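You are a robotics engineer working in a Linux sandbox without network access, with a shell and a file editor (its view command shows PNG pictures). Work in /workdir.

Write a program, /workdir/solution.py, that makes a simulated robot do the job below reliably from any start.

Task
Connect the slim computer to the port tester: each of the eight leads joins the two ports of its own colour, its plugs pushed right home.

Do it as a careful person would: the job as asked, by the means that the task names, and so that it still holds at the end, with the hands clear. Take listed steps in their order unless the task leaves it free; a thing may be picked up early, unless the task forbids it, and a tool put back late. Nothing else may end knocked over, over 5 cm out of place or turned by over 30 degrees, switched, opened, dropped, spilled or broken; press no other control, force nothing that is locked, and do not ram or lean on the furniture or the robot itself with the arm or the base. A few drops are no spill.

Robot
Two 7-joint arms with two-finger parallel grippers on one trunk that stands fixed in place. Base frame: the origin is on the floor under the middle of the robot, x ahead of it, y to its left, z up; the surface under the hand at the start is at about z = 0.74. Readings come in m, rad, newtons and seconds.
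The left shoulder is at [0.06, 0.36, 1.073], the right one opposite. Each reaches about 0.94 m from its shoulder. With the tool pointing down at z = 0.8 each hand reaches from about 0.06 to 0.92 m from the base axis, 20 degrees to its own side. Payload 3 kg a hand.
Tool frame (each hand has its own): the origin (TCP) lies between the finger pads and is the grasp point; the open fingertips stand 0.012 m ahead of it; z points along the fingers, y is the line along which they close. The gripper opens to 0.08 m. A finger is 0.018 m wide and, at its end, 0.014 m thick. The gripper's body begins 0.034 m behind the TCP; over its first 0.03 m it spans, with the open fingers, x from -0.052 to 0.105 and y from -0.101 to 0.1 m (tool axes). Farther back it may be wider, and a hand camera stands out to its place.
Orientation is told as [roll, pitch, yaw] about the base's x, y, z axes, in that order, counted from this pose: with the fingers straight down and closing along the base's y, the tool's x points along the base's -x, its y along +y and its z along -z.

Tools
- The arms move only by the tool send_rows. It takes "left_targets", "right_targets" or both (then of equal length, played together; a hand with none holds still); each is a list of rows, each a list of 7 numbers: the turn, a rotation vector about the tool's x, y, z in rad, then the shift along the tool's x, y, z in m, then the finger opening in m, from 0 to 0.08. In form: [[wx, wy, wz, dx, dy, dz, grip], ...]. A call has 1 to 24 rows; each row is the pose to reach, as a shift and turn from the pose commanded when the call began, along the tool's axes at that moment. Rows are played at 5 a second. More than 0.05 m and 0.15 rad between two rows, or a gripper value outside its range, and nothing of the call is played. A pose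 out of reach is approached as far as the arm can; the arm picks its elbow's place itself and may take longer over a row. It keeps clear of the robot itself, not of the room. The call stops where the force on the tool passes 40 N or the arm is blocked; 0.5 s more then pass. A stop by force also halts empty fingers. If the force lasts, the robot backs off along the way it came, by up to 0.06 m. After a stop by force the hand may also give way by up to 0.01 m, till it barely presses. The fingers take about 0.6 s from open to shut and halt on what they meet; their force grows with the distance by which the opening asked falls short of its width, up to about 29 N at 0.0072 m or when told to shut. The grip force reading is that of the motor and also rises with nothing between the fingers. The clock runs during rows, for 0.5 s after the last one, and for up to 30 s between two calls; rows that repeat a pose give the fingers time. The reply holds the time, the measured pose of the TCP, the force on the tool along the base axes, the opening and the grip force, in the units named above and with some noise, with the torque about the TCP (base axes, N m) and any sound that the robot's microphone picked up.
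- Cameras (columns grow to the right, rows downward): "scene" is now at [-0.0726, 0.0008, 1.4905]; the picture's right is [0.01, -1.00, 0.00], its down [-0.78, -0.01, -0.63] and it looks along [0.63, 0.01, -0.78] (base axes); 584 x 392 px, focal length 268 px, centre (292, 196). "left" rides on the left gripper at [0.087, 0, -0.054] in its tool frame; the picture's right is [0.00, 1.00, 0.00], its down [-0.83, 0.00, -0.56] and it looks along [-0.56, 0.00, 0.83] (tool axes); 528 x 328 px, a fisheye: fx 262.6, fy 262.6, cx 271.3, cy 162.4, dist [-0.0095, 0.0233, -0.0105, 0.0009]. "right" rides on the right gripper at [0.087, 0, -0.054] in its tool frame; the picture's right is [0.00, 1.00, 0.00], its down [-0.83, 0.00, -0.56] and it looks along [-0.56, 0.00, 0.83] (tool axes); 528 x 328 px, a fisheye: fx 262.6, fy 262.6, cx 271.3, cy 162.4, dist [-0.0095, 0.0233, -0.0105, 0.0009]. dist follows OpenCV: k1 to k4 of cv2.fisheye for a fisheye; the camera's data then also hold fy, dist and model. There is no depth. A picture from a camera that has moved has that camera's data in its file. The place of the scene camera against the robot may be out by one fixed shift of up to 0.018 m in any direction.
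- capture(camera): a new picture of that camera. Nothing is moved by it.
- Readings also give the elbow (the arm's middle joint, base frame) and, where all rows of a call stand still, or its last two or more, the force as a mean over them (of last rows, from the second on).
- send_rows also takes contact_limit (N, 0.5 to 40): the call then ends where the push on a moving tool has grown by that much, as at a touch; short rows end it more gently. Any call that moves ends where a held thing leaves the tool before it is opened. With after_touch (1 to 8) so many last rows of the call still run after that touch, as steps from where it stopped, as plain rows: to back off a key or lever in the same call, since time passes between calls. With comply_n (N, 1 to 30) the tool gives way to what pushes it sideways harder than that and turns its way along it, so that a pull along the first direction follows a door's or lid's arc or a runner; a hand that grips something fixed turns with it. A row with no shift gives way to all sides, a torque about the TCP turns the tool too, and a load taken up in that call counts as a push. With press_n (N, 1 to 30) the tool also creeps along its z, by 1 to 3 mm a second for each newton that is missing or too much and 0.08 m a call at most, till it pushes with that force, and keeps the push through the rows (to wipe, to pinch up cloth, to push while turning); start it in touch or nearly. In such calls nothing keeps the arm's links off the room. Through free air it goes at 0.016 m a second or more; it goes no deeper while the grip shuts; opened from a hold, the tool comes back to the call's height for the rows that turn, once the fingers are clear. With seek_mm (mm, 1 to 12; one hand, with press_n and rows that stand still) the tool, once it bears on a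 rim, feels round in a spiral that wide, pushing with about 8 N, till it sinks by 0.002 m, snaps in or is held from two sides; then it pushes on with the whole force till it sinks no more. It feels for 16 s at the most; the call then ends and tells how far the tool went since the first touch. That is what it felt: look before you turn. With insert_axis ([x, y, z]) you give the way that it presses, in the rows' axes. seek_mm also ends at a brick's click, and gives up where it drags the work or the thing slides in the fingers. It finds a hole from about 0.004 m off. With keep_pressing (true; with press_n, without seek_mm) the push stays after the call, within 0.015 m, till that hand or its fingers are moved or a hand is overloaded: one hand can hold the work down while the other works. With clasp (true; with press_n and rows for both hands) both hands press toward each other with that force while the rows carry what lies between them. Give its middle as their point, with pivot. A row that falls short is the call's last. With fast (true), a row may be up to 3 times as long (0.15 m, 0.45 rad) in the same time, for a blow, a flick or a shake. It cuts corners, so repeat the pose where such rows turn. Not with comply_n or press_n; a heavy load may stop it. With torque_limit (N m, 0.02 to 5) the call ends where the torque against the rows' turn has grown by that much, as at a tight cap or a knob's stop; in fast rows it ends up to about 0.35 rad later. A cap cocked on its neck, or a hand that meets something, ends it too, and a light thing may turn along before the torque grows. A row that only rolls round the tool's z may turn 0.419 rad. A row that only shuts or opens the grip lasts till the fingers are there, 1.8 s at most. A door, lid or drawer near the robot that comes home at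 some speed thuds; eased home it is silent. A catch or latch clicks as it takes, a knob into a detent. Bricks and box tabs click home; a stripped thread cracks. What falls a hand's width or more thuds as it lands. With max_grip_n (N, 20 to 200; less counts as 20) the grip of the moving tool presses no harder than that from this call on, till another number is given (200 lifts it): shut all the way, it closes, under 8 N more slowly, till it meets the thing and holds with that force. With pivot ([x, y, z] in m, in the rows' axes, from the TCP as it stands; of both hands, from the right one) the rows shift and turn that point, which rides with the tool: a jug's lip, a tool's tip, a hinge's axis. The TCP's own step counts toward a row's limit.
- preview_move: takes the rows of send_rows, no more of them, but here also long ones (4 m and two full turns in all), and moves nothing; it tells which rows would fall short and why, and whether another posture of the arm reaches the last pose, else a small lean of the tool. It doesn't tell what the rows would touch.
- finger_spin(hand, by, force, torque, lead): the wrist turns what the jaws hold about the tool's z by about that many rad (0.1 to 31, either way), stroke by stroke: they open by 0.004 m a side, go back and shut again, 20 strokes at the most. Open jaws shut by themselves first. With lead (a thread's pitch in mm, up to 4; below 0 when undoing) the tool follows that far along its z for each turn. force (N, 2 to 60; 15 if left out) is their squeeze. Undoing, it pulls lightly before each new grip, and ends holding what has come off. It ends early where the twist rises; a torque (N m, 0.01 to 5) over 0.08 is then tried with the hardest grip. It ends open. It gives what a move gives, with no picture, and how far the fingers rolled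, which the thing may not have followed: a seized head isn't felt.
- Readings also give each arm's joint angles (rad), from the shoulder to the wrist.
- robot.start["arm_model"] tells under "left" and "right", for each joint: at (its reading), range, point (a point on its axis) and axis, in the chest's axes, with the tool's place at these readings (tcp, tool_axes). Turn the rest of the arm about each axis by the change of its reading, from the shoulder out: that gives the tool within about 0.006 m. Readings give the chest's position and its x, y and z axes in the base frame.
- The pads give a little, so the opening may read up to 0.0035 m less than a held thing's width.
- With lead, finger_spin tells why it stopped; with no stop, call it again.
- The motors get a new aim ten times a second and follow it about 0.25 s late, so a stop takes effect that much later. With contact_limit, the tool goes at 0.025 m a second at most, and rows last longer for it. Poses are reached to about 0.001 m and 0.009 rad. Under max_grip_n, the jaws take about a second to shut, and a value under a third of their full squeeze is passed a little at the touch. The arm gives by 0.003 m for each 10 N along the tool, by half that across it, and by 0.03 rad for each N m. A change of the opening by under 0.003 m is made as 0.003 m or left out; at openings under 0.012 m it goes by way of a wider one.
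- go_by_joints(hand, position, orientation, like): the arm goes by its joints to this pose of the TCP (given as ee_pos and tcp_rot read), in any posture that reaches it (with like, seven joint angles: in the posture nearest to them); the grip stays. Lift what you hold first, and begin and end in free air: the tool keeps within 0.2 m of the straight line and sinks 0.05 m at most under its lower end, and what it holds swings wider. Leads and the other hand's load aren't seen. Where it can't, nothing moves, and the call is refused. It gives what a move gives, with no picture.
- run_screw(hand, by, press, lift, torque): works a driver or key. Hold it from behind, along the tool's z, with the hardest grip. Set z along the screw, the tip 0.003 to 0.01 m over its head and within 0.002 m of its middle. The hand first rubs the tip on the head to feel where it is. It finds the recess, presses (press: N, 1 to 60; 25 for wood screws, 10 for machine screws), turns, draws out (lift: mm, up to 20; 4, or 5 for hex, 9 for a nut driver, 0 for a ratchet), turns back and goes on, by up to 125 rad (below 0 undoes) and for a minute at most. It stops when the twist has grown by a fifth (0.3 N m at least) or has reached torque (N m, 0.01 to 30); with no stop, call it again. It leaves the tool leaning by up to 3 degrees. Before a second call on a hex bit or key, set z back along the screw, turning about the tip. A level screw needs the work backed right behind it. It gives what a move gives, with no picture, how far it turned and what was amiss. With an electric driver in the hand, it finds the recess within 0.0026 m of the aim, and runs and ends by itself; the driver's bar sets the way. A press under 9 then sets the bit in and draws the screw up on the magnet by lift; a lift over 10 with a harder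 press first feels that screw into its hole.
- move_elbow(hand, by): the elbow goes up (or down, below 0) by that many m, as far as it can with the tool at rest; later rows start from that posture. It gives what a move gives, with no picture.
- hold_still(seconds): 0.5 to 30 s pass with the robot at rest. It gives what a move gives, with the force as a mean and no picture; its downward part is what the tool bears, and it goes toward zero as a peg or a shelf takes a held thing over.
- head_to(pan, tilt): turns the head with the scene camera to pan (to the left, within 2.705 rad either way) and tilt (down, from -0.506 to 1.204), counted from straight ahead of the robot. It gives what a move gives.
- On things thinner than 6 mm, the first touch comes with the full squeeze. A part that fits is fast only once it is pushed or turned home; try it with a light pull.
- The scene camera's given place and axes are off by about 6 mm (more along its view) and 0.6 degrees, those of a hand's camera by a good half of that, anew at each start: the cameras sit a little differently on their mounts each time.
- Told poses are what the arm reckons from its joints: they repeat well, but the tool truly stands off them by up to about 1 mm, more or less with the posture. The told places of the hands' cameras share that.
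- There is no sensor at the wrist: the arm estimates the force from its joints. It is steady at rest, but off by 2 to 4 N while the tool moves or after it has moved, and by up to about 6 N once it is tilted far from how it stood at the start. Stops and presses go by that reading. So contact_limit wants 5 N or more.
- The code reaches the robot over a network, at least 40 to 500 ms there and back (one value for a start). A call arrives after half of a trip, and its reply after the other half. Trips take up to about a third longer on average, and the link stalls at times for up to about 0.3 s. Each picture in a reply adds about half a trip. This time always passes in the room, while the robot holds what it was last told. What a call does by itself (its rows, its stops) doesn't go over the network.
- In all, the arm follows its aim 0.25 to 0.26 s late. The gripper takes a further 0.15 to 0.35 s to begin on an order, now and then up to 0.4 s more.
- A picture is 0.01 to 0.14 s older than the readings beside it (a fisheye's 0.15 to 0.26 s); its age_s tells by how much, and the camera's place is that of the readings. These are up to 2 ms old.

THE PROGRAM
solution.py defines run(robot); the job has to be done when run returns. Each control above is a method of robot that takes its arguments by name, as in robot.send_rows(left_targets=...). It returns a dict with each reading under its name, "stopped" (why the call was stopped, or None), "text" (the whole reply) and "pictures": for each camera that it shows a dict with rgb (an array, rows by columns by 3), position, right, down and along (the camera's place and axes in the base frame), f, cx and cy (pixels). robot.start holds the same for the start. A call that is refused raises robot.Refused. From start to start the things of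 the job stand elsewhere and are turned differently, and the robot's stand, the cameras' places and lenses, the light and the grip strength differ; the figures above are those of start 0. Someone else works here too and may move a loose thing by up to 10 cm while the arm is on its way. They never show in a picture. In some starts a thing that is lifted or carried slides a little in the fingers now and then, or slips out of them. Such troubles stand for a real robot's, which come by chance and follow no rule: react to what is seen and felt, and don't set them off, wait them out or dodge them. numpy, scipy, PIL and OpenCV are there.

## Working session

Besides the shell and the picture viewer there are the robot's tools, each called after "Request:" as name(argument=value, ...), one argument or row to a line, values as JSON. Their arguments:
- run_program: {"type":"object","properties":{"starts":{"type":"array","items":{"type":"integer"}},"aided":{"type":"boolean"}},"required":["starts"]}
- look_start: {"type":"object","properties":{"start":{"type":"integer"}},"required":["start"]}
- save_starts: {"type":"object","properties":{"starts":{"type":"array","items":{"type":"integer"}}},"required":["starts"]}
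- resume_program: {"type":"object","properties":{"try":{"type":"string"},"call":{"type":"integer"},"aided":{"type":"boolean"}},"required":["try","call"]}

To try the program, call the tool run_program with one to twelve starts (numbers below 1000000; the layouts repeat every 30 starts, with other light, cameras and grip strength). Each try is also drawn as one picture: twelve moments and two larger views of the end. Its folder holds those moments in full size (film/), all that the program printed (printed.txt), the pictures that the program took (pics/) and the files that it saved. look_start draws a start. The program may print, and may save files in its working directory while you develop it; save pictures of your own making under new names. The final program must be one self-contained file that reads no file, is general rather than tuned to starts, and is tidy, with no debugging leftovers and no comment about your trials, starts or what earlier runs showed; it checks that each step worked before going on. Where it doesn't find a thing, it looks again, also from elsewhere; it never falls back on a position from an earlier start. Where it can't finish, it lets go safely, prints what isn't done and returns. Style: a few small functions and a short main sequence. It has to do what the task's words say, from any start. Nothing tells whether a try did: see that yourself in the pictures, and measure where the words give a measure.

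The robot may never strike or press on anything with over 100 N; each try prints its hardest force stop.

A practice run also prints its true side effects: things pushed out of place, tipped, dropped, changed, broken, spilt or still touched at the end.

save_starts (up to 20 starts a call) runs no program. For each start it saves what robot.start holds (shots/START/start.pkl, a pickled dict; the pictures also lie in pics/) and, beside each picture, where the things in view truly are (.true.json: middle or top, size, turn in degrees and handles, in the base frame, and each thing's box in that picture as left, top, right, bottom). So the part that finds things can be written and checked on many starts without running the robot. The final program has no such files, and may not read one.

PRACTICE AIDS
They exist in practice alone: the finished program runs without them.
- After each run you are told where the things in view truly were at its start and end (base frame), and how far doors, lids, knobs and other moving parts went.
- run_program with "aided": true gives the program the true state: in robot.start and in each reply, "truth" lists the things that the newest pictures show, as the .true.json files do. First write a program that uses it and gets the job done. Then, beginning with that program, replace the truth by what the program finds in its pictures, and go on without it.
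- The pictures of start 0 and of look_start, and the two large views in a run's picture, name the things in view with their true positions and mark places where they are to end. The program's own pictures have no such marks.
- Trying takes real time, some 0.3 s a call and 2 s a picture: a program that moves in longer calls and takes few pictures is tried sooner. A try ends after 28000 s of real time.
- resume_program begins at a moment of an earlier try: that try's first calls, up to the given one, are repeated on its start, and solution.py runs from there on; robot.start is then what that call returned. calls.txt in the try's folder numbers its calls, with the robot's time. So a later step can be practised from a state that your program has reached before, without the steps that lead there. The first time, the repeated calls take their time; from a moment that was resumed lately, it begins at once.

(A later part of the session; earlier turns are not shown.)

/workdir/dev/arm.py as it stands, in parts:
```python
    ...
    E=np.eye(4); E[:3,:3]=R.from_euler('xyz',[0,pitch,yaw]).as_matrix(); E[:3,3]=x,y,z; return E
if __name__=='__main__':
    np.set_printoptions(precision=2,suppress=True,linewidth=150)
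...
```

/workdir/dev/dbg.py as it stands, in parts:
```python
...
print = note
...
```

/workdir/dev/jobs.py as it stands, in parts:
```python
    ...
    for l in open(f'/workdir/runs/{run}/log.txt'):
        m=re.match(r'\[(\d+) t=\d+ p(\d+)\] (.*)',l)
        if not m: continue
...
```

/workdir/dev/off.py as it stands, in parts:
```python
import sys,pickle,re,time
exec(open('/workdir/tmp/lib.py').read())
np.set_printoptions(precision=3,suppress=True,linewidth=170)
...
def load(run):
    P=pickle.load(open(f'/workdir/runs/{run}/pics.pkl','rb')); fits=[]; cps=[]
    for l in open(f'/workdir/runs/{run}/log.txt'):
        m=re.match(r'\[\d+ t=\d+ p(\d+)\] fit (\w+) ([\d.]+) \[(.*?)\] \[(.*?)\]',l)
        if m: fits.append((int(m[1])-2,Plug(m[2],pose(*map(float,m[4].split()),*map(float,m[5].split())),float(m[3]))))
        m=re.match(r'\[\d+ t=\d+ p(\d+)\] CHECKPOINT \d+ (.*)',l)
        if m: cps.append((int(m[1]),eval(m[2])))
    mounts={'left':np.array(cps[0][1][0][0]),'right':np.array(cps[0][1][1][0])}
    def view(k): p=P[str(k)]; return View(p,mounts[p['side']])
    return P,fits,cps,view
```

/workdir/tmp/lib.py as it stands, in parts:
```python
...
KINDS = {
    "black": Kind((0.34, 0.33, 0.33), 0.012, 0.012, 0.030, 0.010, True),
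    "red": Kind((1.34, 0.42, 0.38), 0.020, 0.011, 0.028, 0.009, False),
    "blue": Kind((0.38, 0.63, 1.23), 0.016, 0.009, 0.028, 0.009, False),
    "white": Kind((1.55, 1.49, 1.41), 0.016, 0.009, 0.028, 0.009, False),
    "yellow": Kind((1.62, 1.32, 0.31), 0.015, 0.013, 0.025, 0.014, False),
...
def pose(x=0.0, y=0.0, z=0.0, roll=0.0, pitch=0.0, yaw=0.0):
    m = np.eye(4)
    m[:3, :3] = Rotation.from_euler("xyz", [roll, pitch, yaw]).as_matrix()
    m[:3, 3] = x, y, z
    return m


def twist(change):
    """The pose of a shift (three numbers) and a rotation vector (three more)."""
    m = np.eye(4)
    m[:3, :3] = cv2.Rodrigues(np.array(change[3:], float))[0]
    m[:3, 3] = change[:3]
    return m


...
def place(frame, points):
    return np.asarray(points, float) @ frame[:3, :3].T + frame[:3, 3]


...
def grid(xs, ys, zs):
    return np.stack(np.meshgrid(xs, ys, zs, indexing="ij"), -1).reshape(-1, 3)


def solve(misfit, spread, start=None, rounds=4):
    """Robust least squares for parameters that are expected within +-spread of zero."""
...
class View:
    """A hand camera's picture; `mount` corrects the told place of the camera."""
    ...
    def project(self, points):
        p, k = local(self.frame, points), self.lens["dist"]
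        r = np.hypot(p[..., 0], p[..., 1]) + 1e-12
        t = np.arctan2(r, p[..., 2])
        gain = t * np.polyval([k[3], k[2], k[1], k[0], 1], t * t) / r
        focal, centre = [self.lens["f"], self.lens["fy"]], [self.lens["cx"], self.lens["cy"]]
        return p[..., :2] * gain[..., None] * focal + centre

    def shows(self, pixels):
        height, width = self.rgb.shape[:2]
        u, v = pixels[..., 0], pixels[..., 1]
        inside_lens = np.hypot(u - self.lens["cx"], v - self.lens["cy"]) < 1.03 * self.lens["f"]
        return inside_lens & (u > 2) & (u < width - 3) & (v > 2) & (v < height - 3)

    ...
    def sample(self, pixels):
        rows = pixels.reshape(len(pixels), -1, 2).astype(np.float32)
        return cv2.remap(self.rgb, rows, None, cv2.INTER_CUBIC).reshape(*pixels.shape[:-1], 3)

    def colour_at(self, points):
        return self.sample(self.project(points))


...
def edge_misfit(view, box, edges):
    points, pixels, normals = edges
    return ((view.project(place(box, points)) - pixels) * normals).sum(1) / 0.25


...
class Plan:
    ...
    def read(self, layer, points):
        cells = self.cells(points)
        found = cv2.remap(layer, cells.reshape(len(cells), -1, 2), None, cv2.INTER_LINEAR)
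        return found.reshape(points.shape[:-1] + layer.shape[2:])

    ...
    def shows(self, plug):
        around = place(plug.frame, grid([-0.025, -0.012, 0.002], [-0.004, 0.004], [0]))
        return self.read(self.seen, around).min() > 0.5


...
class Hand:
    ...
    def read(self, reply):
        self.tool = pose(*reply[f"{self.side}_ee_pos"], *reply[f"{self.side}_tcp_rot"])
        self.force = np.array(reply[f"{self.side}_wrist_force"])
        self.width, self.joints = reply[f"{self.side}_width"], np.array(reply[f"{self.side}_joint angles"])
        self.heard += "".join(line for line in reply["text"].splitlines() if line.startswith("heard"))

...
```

View /workdir/tmp/a.png

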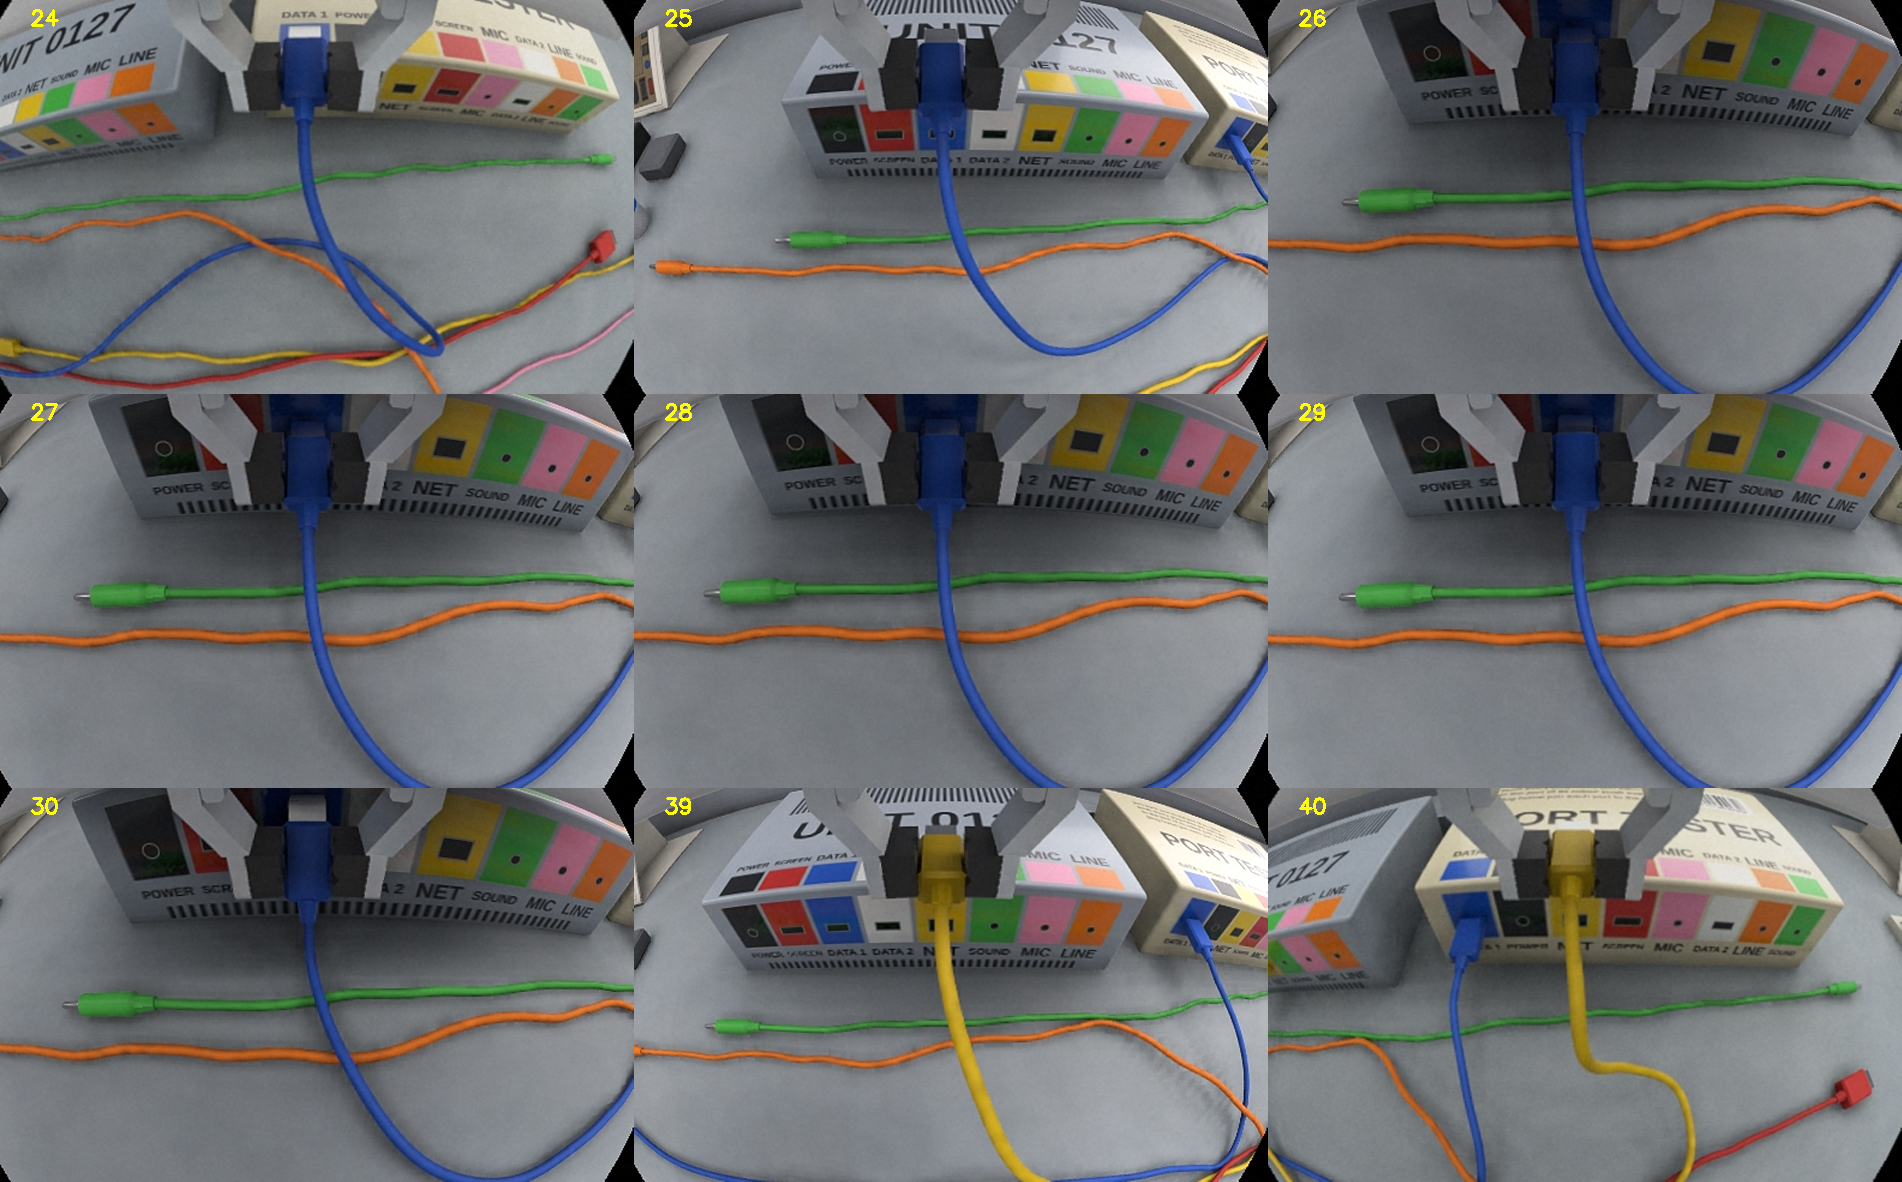

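```bash
cd /workdir; cat dev/off.py; cat > dev/hov.py <<'EOF'
import sys,pickle,cv2,numpy as np,re
exec(open('/workdir/tmp/lib.py').read())
def nums(s): return [float(x) for x in re.findall(r'-?\d+\.?\d*(?:e-?\d+)?',s)]
def hovers(run):
    """(pic key, view, side, colour, held frame, tool, width, results, first push trace)"""
    P=pickle.load(open(f'/workdir/runs/{run}/pics.pkl','rb')); L=open(f'/workdir/runs/{run}/log.txt').read().split('\n')
    cp=[l for l in L if 'CHECKPOINT' in l][0]; st=eval(cp[cp.index('[(['):]); mount={'left':np.array(st[0][0]),'right':np.array(st[1][0])}
    held={}; out=[]; last=None
    for i,l in enumerate(L):
        m=re.match(r'\[(\d+) t=\d+ p(\d+)\] (.*)',l)
        if not m: continue
        t=m[3].strip(); w=t.split()
        if w[0]=='took':
            x,z,r,p=nums(t[t.index('['):t.index(']')]); held[w[1]]=(w[2],float(w[3]),pose(x,0,z,r*(float(w[3])<.007 and abs(r)<.3),p))
        if w[0]=='box' and any(' push ' in k for k in L[i+1:i+3]) and w[1] in held:
            k=str(int(m[2])-1); pic=P[k]; c,wd,f=held[w[1]]
            last=dict(run=run,key=k,view=View(pic,mount[w[1]]),side=w[1],colour=c,frame=f,tool=pose(*pic['tcp'],*pic['rot']),width=wd,res=[],push=[]); out.append(last)
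        if w[0]=='push' and last and not last['res']: last['push'].append(nums(t))
        if w[0]=='pushed' and last: last['res'].append(('OK' if 'snap' in t else 'x')+t.replace(', ',',').split()[4])
    return out
def crop(h,frame=None,S=5):
    v=h['view']; kd=KINDS[h['colour']]; F=h['tool']@h['frame']
    c=v.project(place(F,(-.008,0,0.003)))
    M=np.float32([[-S,0,S*c[0]+130],[0,-S,S*c[1]+170]])
    im=cv2.warpAffine(np.uint8((v.rgb/255)**.75*255),M,(260,340),flags=cv2.INTER_CUBIC)
    for G,col in ((F,(255,255,255)),)+(((frame,(0,255,0)),) if frame is not None else ()):
        pts=[(0,-kd.width/2,kd.height/2),(0,kd.width/2,kd.height/2),(-kd.body,kd.width/2,kd.height/2),(-kd.body,-kd.width/2,kd.height/2),(-kd.body,kd.width/2,-kd.height/2),(-kd.body,-kd.width/2,-kd.height/2),(kd.tip,0,0)]
        for u in v.project(place(G,pts)):
            q=M@np.r_[u,1]; cv2.circle(im,tuple(np.int32(q*8)),14,col,-1,cv2.LINE_AA,3)
    cv2.putText(im,f"{h['key']} {h['side'][0]} {h['width']*1000:.1f}",(3,14),0,.5,(255,255,0),1); cv2.putText(im,' '.join(h['res'])[:28],(3,332),0,.5,(255,255,0),1)
    return im
def sheet(ims,n):
    while len(ims)%n: ims.append(ims[0]*0)
    cv2.imwrite('/workdir/tmp/a.png',np.vstack([np.hstack(ims[i:i+n]) for i in range(0,len(ims),n)])[...,::-1])
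if __name__=='__main__':
    H=[h for r in sys.argv[2:] for h in hovers(r) if h['colour'][:3] in sys.argv[1] or sys.argv[1]=='all']
    H.sort(key=lambda h:(h['colour'],h['width']<.007))
    sheet([crop(h) for h in H],7)
EOF
python3 dev/hov.py bluwhired 024_start90 024_start96
```

```text
import sys,pickle,re,time
exec(open('/workdir/tmp/lib.py').read())
np.set_printoptions(precision=3,suppress=True,linewidth=170)
def note(*a): pass
def dump_plan(*a): pass
def load(run):
    P=pickle.load(open(f'/workdir/runs/{run}/pics.pkl','rb')); fits=[]; cps=[]
    for l in open(f'/workdir/runs/{run}/log.txt'):
        m=re.match(r'\[\d+ t=\d+ p(\d+)\] fit (\w+) ([\d.]+) \[(.*?)\] \[(.*?)\]',l)
        if m: fits.append((int(m[1])-2,Plug(m[2],pose(*map(float,m[4].split()),*map(float,m[5].split())),float(m[3]))))
        m=re.match(r'\[\d+ t=\d+ p(\d+)\] CHECKPOINT \d+ (.*)',l)
        if m: cps.append((int(m[1]),eval(m[2])))
    mounts={'left':np.array(cps[0][1][0][0]),'right':np.array(cps[0][1][1][0])}
    def view(k): p=P[str(k)]; return View(p,mounts[p['side']])
    return P,fits,cps,view
```

View /workdir/tmp/a.png

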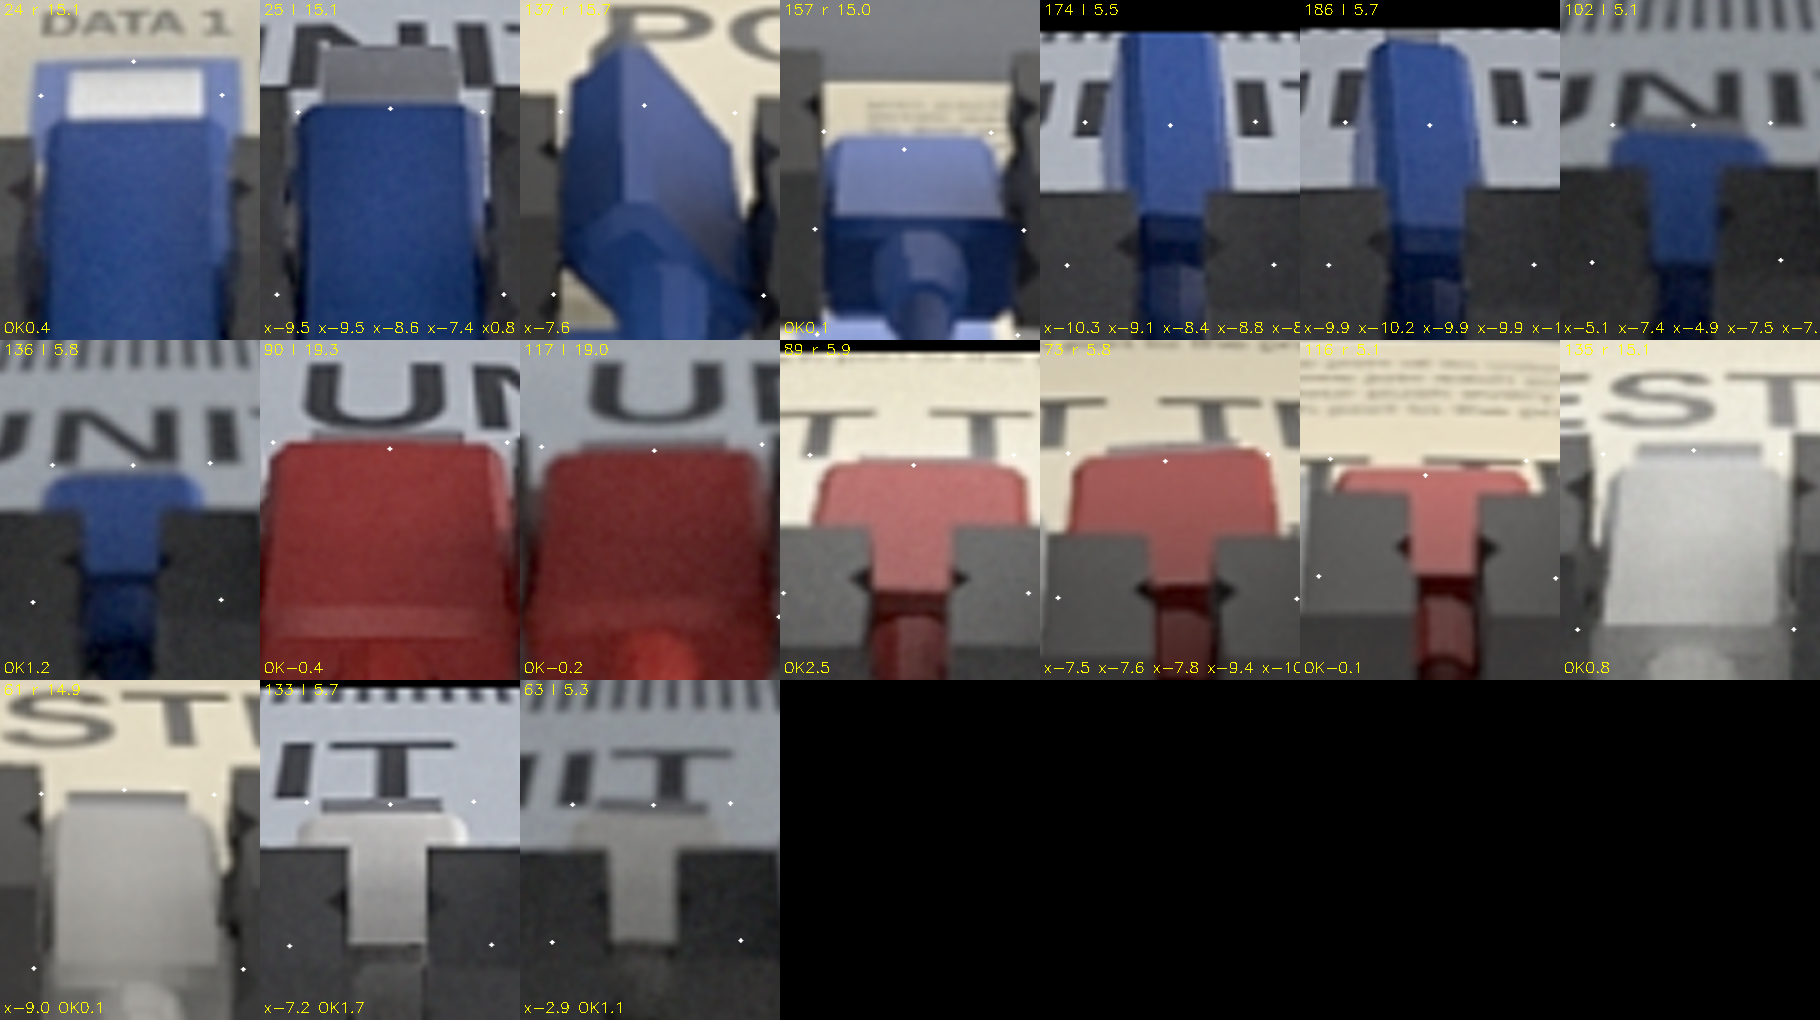

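```bash
cd /workdir; cat > dev/t_held.py <<'EOF'
exec(open('/workdir/dev/hov.py').read().split("if __name__")[0])
np.set_printoptions(precision=2,suppress=True,linewidth=170)
def top_rims(kind):
    half, top, bevel = kind.width / 2, kind.height / 2, 0.0003 if kind.round else 0.0012
    X, Y = np.eye(3)[:2]
    def crown(y): return np.sqrt(half ** 2 - y ** 2) if kind.round else top
    rims = [((-bevel, y, crown(y)), X, Y) for y in np.linspace(-0.7, 0.7, 9) * (half - bevel)]
    rims += [((-kind.body, y, crown(y) - bevel), -X, Y) for y in np.linspace(-0.002, 0.002, 5)]
    rims += [((-x, side * half, 0 if kind.round else top - bevel), side * Y, X) for side in (1, -1) for x in (0.003, 0.005, 0.007, 0.009)]
    points, outward, along = np.array(rims).transpose(1, 0, 2)
    inside = np.array([(-kind.body * (0.65 if p[0] < -0.02 else 0.3), 0, top) for p in points])
    return points, outward, along, inside[:, None] + grid([0], [-0.0015, 0, 0.0015], [0])
def rim_edges(view, box, reach, rims):
    points, outward, along, inside = rims
    pixels = view.project(place(box, points))
    along = view.project(place(box, points + 1e-3 * along)) - pixels
    normals = along[:, ::-1] * (1, -1) / np.linalg.norm(along, axis=1, keepdims=True)
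    normals *= np.sign(((view.project(place(box, points + 1e-3 * outward)) - pixels) * normals).sum(1))[:, None]
    inside = np.median(view.colour_at(place(box, inside)), 1)
    steps = np.arange(-reach - 2, reach + 2.1, 0.25)
    profile = view.sample(pixels[:, None] + steps[:, None] * normals[:, None])
    unlike = np.linalg.norm(profile - inside[:, None], axis=2)
    rise = gaussian_filter1d(unlike, 2.5, order=1)
    leaves_patch = unlike[:, :-16] < 0.45 * unlike[:, 16:]
    peak = (rise[:, 8:-8] * leaves_patch * np.exp(-(steps[8:-8] / reach) ** 2)).argmax(1) + 8
    before, top, after = (rise[np.arange(len(peak)), peak + i] for i in (-1, 0, 1))
    offset = steps[peak] + 0.125 * (before - after) / np.minimum(before - 2 * top + after, -1e-6)
    good = view.shows(pixels) & (top > 1.2) & (top >= np.maximum(before, after)) & (abs(offset) < reach)
    return points[good], (pixels + offset[:, None] * normals)[good], normals[good]
def fit_held(h):
    kind=KINDS[h['colour']]; rel=h['width']<.007; rims=top_rims(kind); v=h['view']
    spread=[1e-3,1e-3,4e-3,0.2 if rel and not kind.round else 1e-3,0.2,1e-3]
    F=h['tool']@h['frame']; x=np.zeros(6)
    for reach in (8,5,3,2):
        e=rim_edges(v,F@twist(x),reach,rims)
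        x=solve(lambda x: edge_misfit(v,F@twist(x),e)/reach,spread,x)
    r=abs(edge_misfit(v,F@twist(x),e))<3
    return F@twist(x),x,e,r
if __name__=='__main__':
    H=[h for r in sys.argv[2:] for h in hovers(r) if h['colour'][:3] in sys.argv[1] or sys.argv[1]=='all']
    H.sort(key=lambda h:(h['colour'],h['width']<.007)); ims=[]
    for h in H:
        G,x,e,r=fit_held(h); kd=KINDS[h['colour']]
        tip=(place(twist(x),(kd.tip,0,0))-(kd.tip,0,0))*1000
        print(h['run'][-2:],h['key'].rjust(3),h['side'][0],h['colour'][:3],'rel' if h['width']<.007 else 'bod','tip',tip,'roll %.2f pitch %.2f'%(x[3],x[4]),'front',(r&(e[0][:,0]>-.002)).sum(),'rear',(r&(e[0][:,0]<-.02)).sum(),'n',r.sum(),' '.join(h['res']))
        im=crop(h,G,4); c=h['view'].project(place(h['tool']@h['frame'],(-.008,0,0.003)))
        for u,ok in zip(e[1],r): cv2.circle(im,tuple(np.int32((-4*(u-c)+(130,170))*8)),10,(255,255,0) if ok else (255,0,255),-1,cv2.LINE_AA,3)
        ims.append(im)
    sheet(ims,8)
EOF
python3 dev/t_held.py all 024_start90 024_start96
```

```text
90 124 r bla bod tip [0.08 0.58 1.14] roll -0.00 pitch 0.02 front 3 rear 2 n 6 OK0.8
96 127 r bla bod tip [-0.08 -0.91 -0.05] roll -0.00 pitch 0.02 front 1 rear 0 n 2 OK0.5
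90 123 l bla rel tip [-0.14  0.39 -1.89] roll 0.00 pitch 0.08 front 7 rear 1 n 13 OK2.1
96 126 l bla rel tip [ 0.05  0.25 -1.04] roll -0.00 pitch -0.00 front 8 rear 0 n 10 OK1.2
90  24 r blu bod tip [-0.1  -0.   -2.05] roll -0.00 pitch 0.02 front 8 rear 1 n 9 OK0.4
90  25 l blu bod tip [ 0.12 -1.29  2.06] roll 0.00 pitch -0.05 front 8 rear 0 n 11 x-9.5 x-9.5 x-8.6 x-7.4 x0.8
96 137 r blu bod tip [-0.    0.28 -0.88] roll -0.00 pitch 0.00 front 0 rear 0 n 3 x-7.6
96 157 r blu bod tip [-0.02 -0.18 -0.16] roll 0.00 pitch 0.00 front 7 rear 0 n 8 OK0.1
90 174 l blu rel tip [0.   0.   0.12] roll -0.00 pitch 0.00 front 1 rear 0 n 1 x-10.3 x-9.1 x-8.4 x-8.8 x-8.5
90 186 l blu rel tip [ 0.   -0.55 -0.84] roll 0.06 pitch -0.02 front 1 rear 0 n 5 x-9.9 x-10.2 x-9.9 x-9.9 x-10.1
96 102 l blu rel tip [-0.07  0.42 -1.27] roll 0.05 pitch 0.06 front 5 rear 3 n 11 x-5.1 x-7.4 x-4.9 x-7.5 x-7.4
96 136 l blu rel tip [-0.01  0.   -0.43] roll 0.10 pitch -0.00 front 7 rear 0 n 7 OK1.2
90 113 l gre bod tip [ 0.36 -0.02  0.99] roll -0.00 pitch -0.08 front 8 rear 0 n 9 OK0.1
90 114 r gre bod tip [0.04 0.   1.13] roll -0.00 pitch -0.02 front 2 rear 0 n 2 OK1.7
90  73 l ora bod tip [0.02 0.76 0.02] roll 0.00 pitch -0.02 front 5 rear 0 n 8 OK0.4
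90  74 r ora bod tip [-0.13  0.   -1.26] roll -0.00 pitch 0.02 front 4 rear 3 n 11 OK0.8
96  51 l ora bod tip [-0.02  1.26 -0.6 ] roll -0.00 pitch -0.01 front 2 rear 0 n 3 OK1.1
96  52 r ora bod tip [-0.03 -0.23  0.29] roll 0.00 pitch -0.01 front 5 rear 0 n 8 OK0.4
90  55 l pin bod tip [0.02 0.29 0.5 ] roll 0.00 pitch -0.01 front 5 rear 0 n 8 OK0.6
90  56 r pin bod tip [ 0.29 -0.01  2.27] roll -0.00 pitch -0.12 front 1 rear 0 n 4 OK1.4
96  35 r pin bod tip [-0.15 -1.02  2.62] roll 0.00 pitch -0.13 front 5 rear 0 n 8 OK0.8
96  34 l pin rel tip [ 0.02 -0.44  0.02] roll -0.00 pitch -0.01 front 2 rear 0 n 4 OK-0.1
90  90 l red bod tip [1.34 0.42 1.09] roll -0.00 pitch -0.05 front 1 rear 0 n 5 OK-0.4
96 117 l red bod tip [ 0.25 -0.42  1.74] roll -0.00 pitch -0.06 front 4 rear 2 n 8 OK-0.2
90  89 r red rel tip [-0.16 -1.1  -0.34] roll 0.02 pitch 0.04 front 6 rear 5 n 17 OK2.5
96  73 r red rel tip [0.07 0.22 1.21] roll 0.01 pitch 0.03 front 4 rear 4 n 11 x-7.5 x-7.6 x-7.8 x-9.4 x-10.0
96 116 r red rel tip [-0.04 -0.28 -0.52] roll -0.13 pitch 0.05 front 4 rear 3 n 8 OK-0.1
90 135 r whi bod tip [-0.02  0.52 -0.2 ] roll -0.00 pitch 0.05 front 8 rear 5 n 16 OK0.8
96  61 r whi bod tip [-0.13 -0.95  0.38] roll 0.00 pitch -0.05 front 7 rear 0 n 9 x-9.0 OK0.1
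90 133 l whi rel tip [ 0.51 -0.05 -1.61] roll -0.02 pitch 0.07 front 8 rear 5 n 14 x-7.2 OK1.7
96  63 l whi rel tip [-0.06  0.3  -1.39] roll 0.06 pitch 0.07 front 9 rear 5 n 15 x-2.9 OK1.1
90  39 l yel bod tip [-0.01  0.03  0.02] roll -0.00 pitch -0.02 front 8 rear 0 n 10 OK-0.4
90  40 r yel bod tip [-0.06 -0.78 -1.23] roll 0.00 pitch 0.06 front 9 rear 4 n 16 OK0.7
96  24 l yel bod tip [-0.05 -0.28 -1.57] roll 0.00 pitch 0.07 front 3 rear 2 n 8 OK-0.5
96  25 r yel bod tip [-0.08 -0.4  -1.11] roll 0.00 pitch 0.07 front 1 rear 2 n 4 OK-0.3
```

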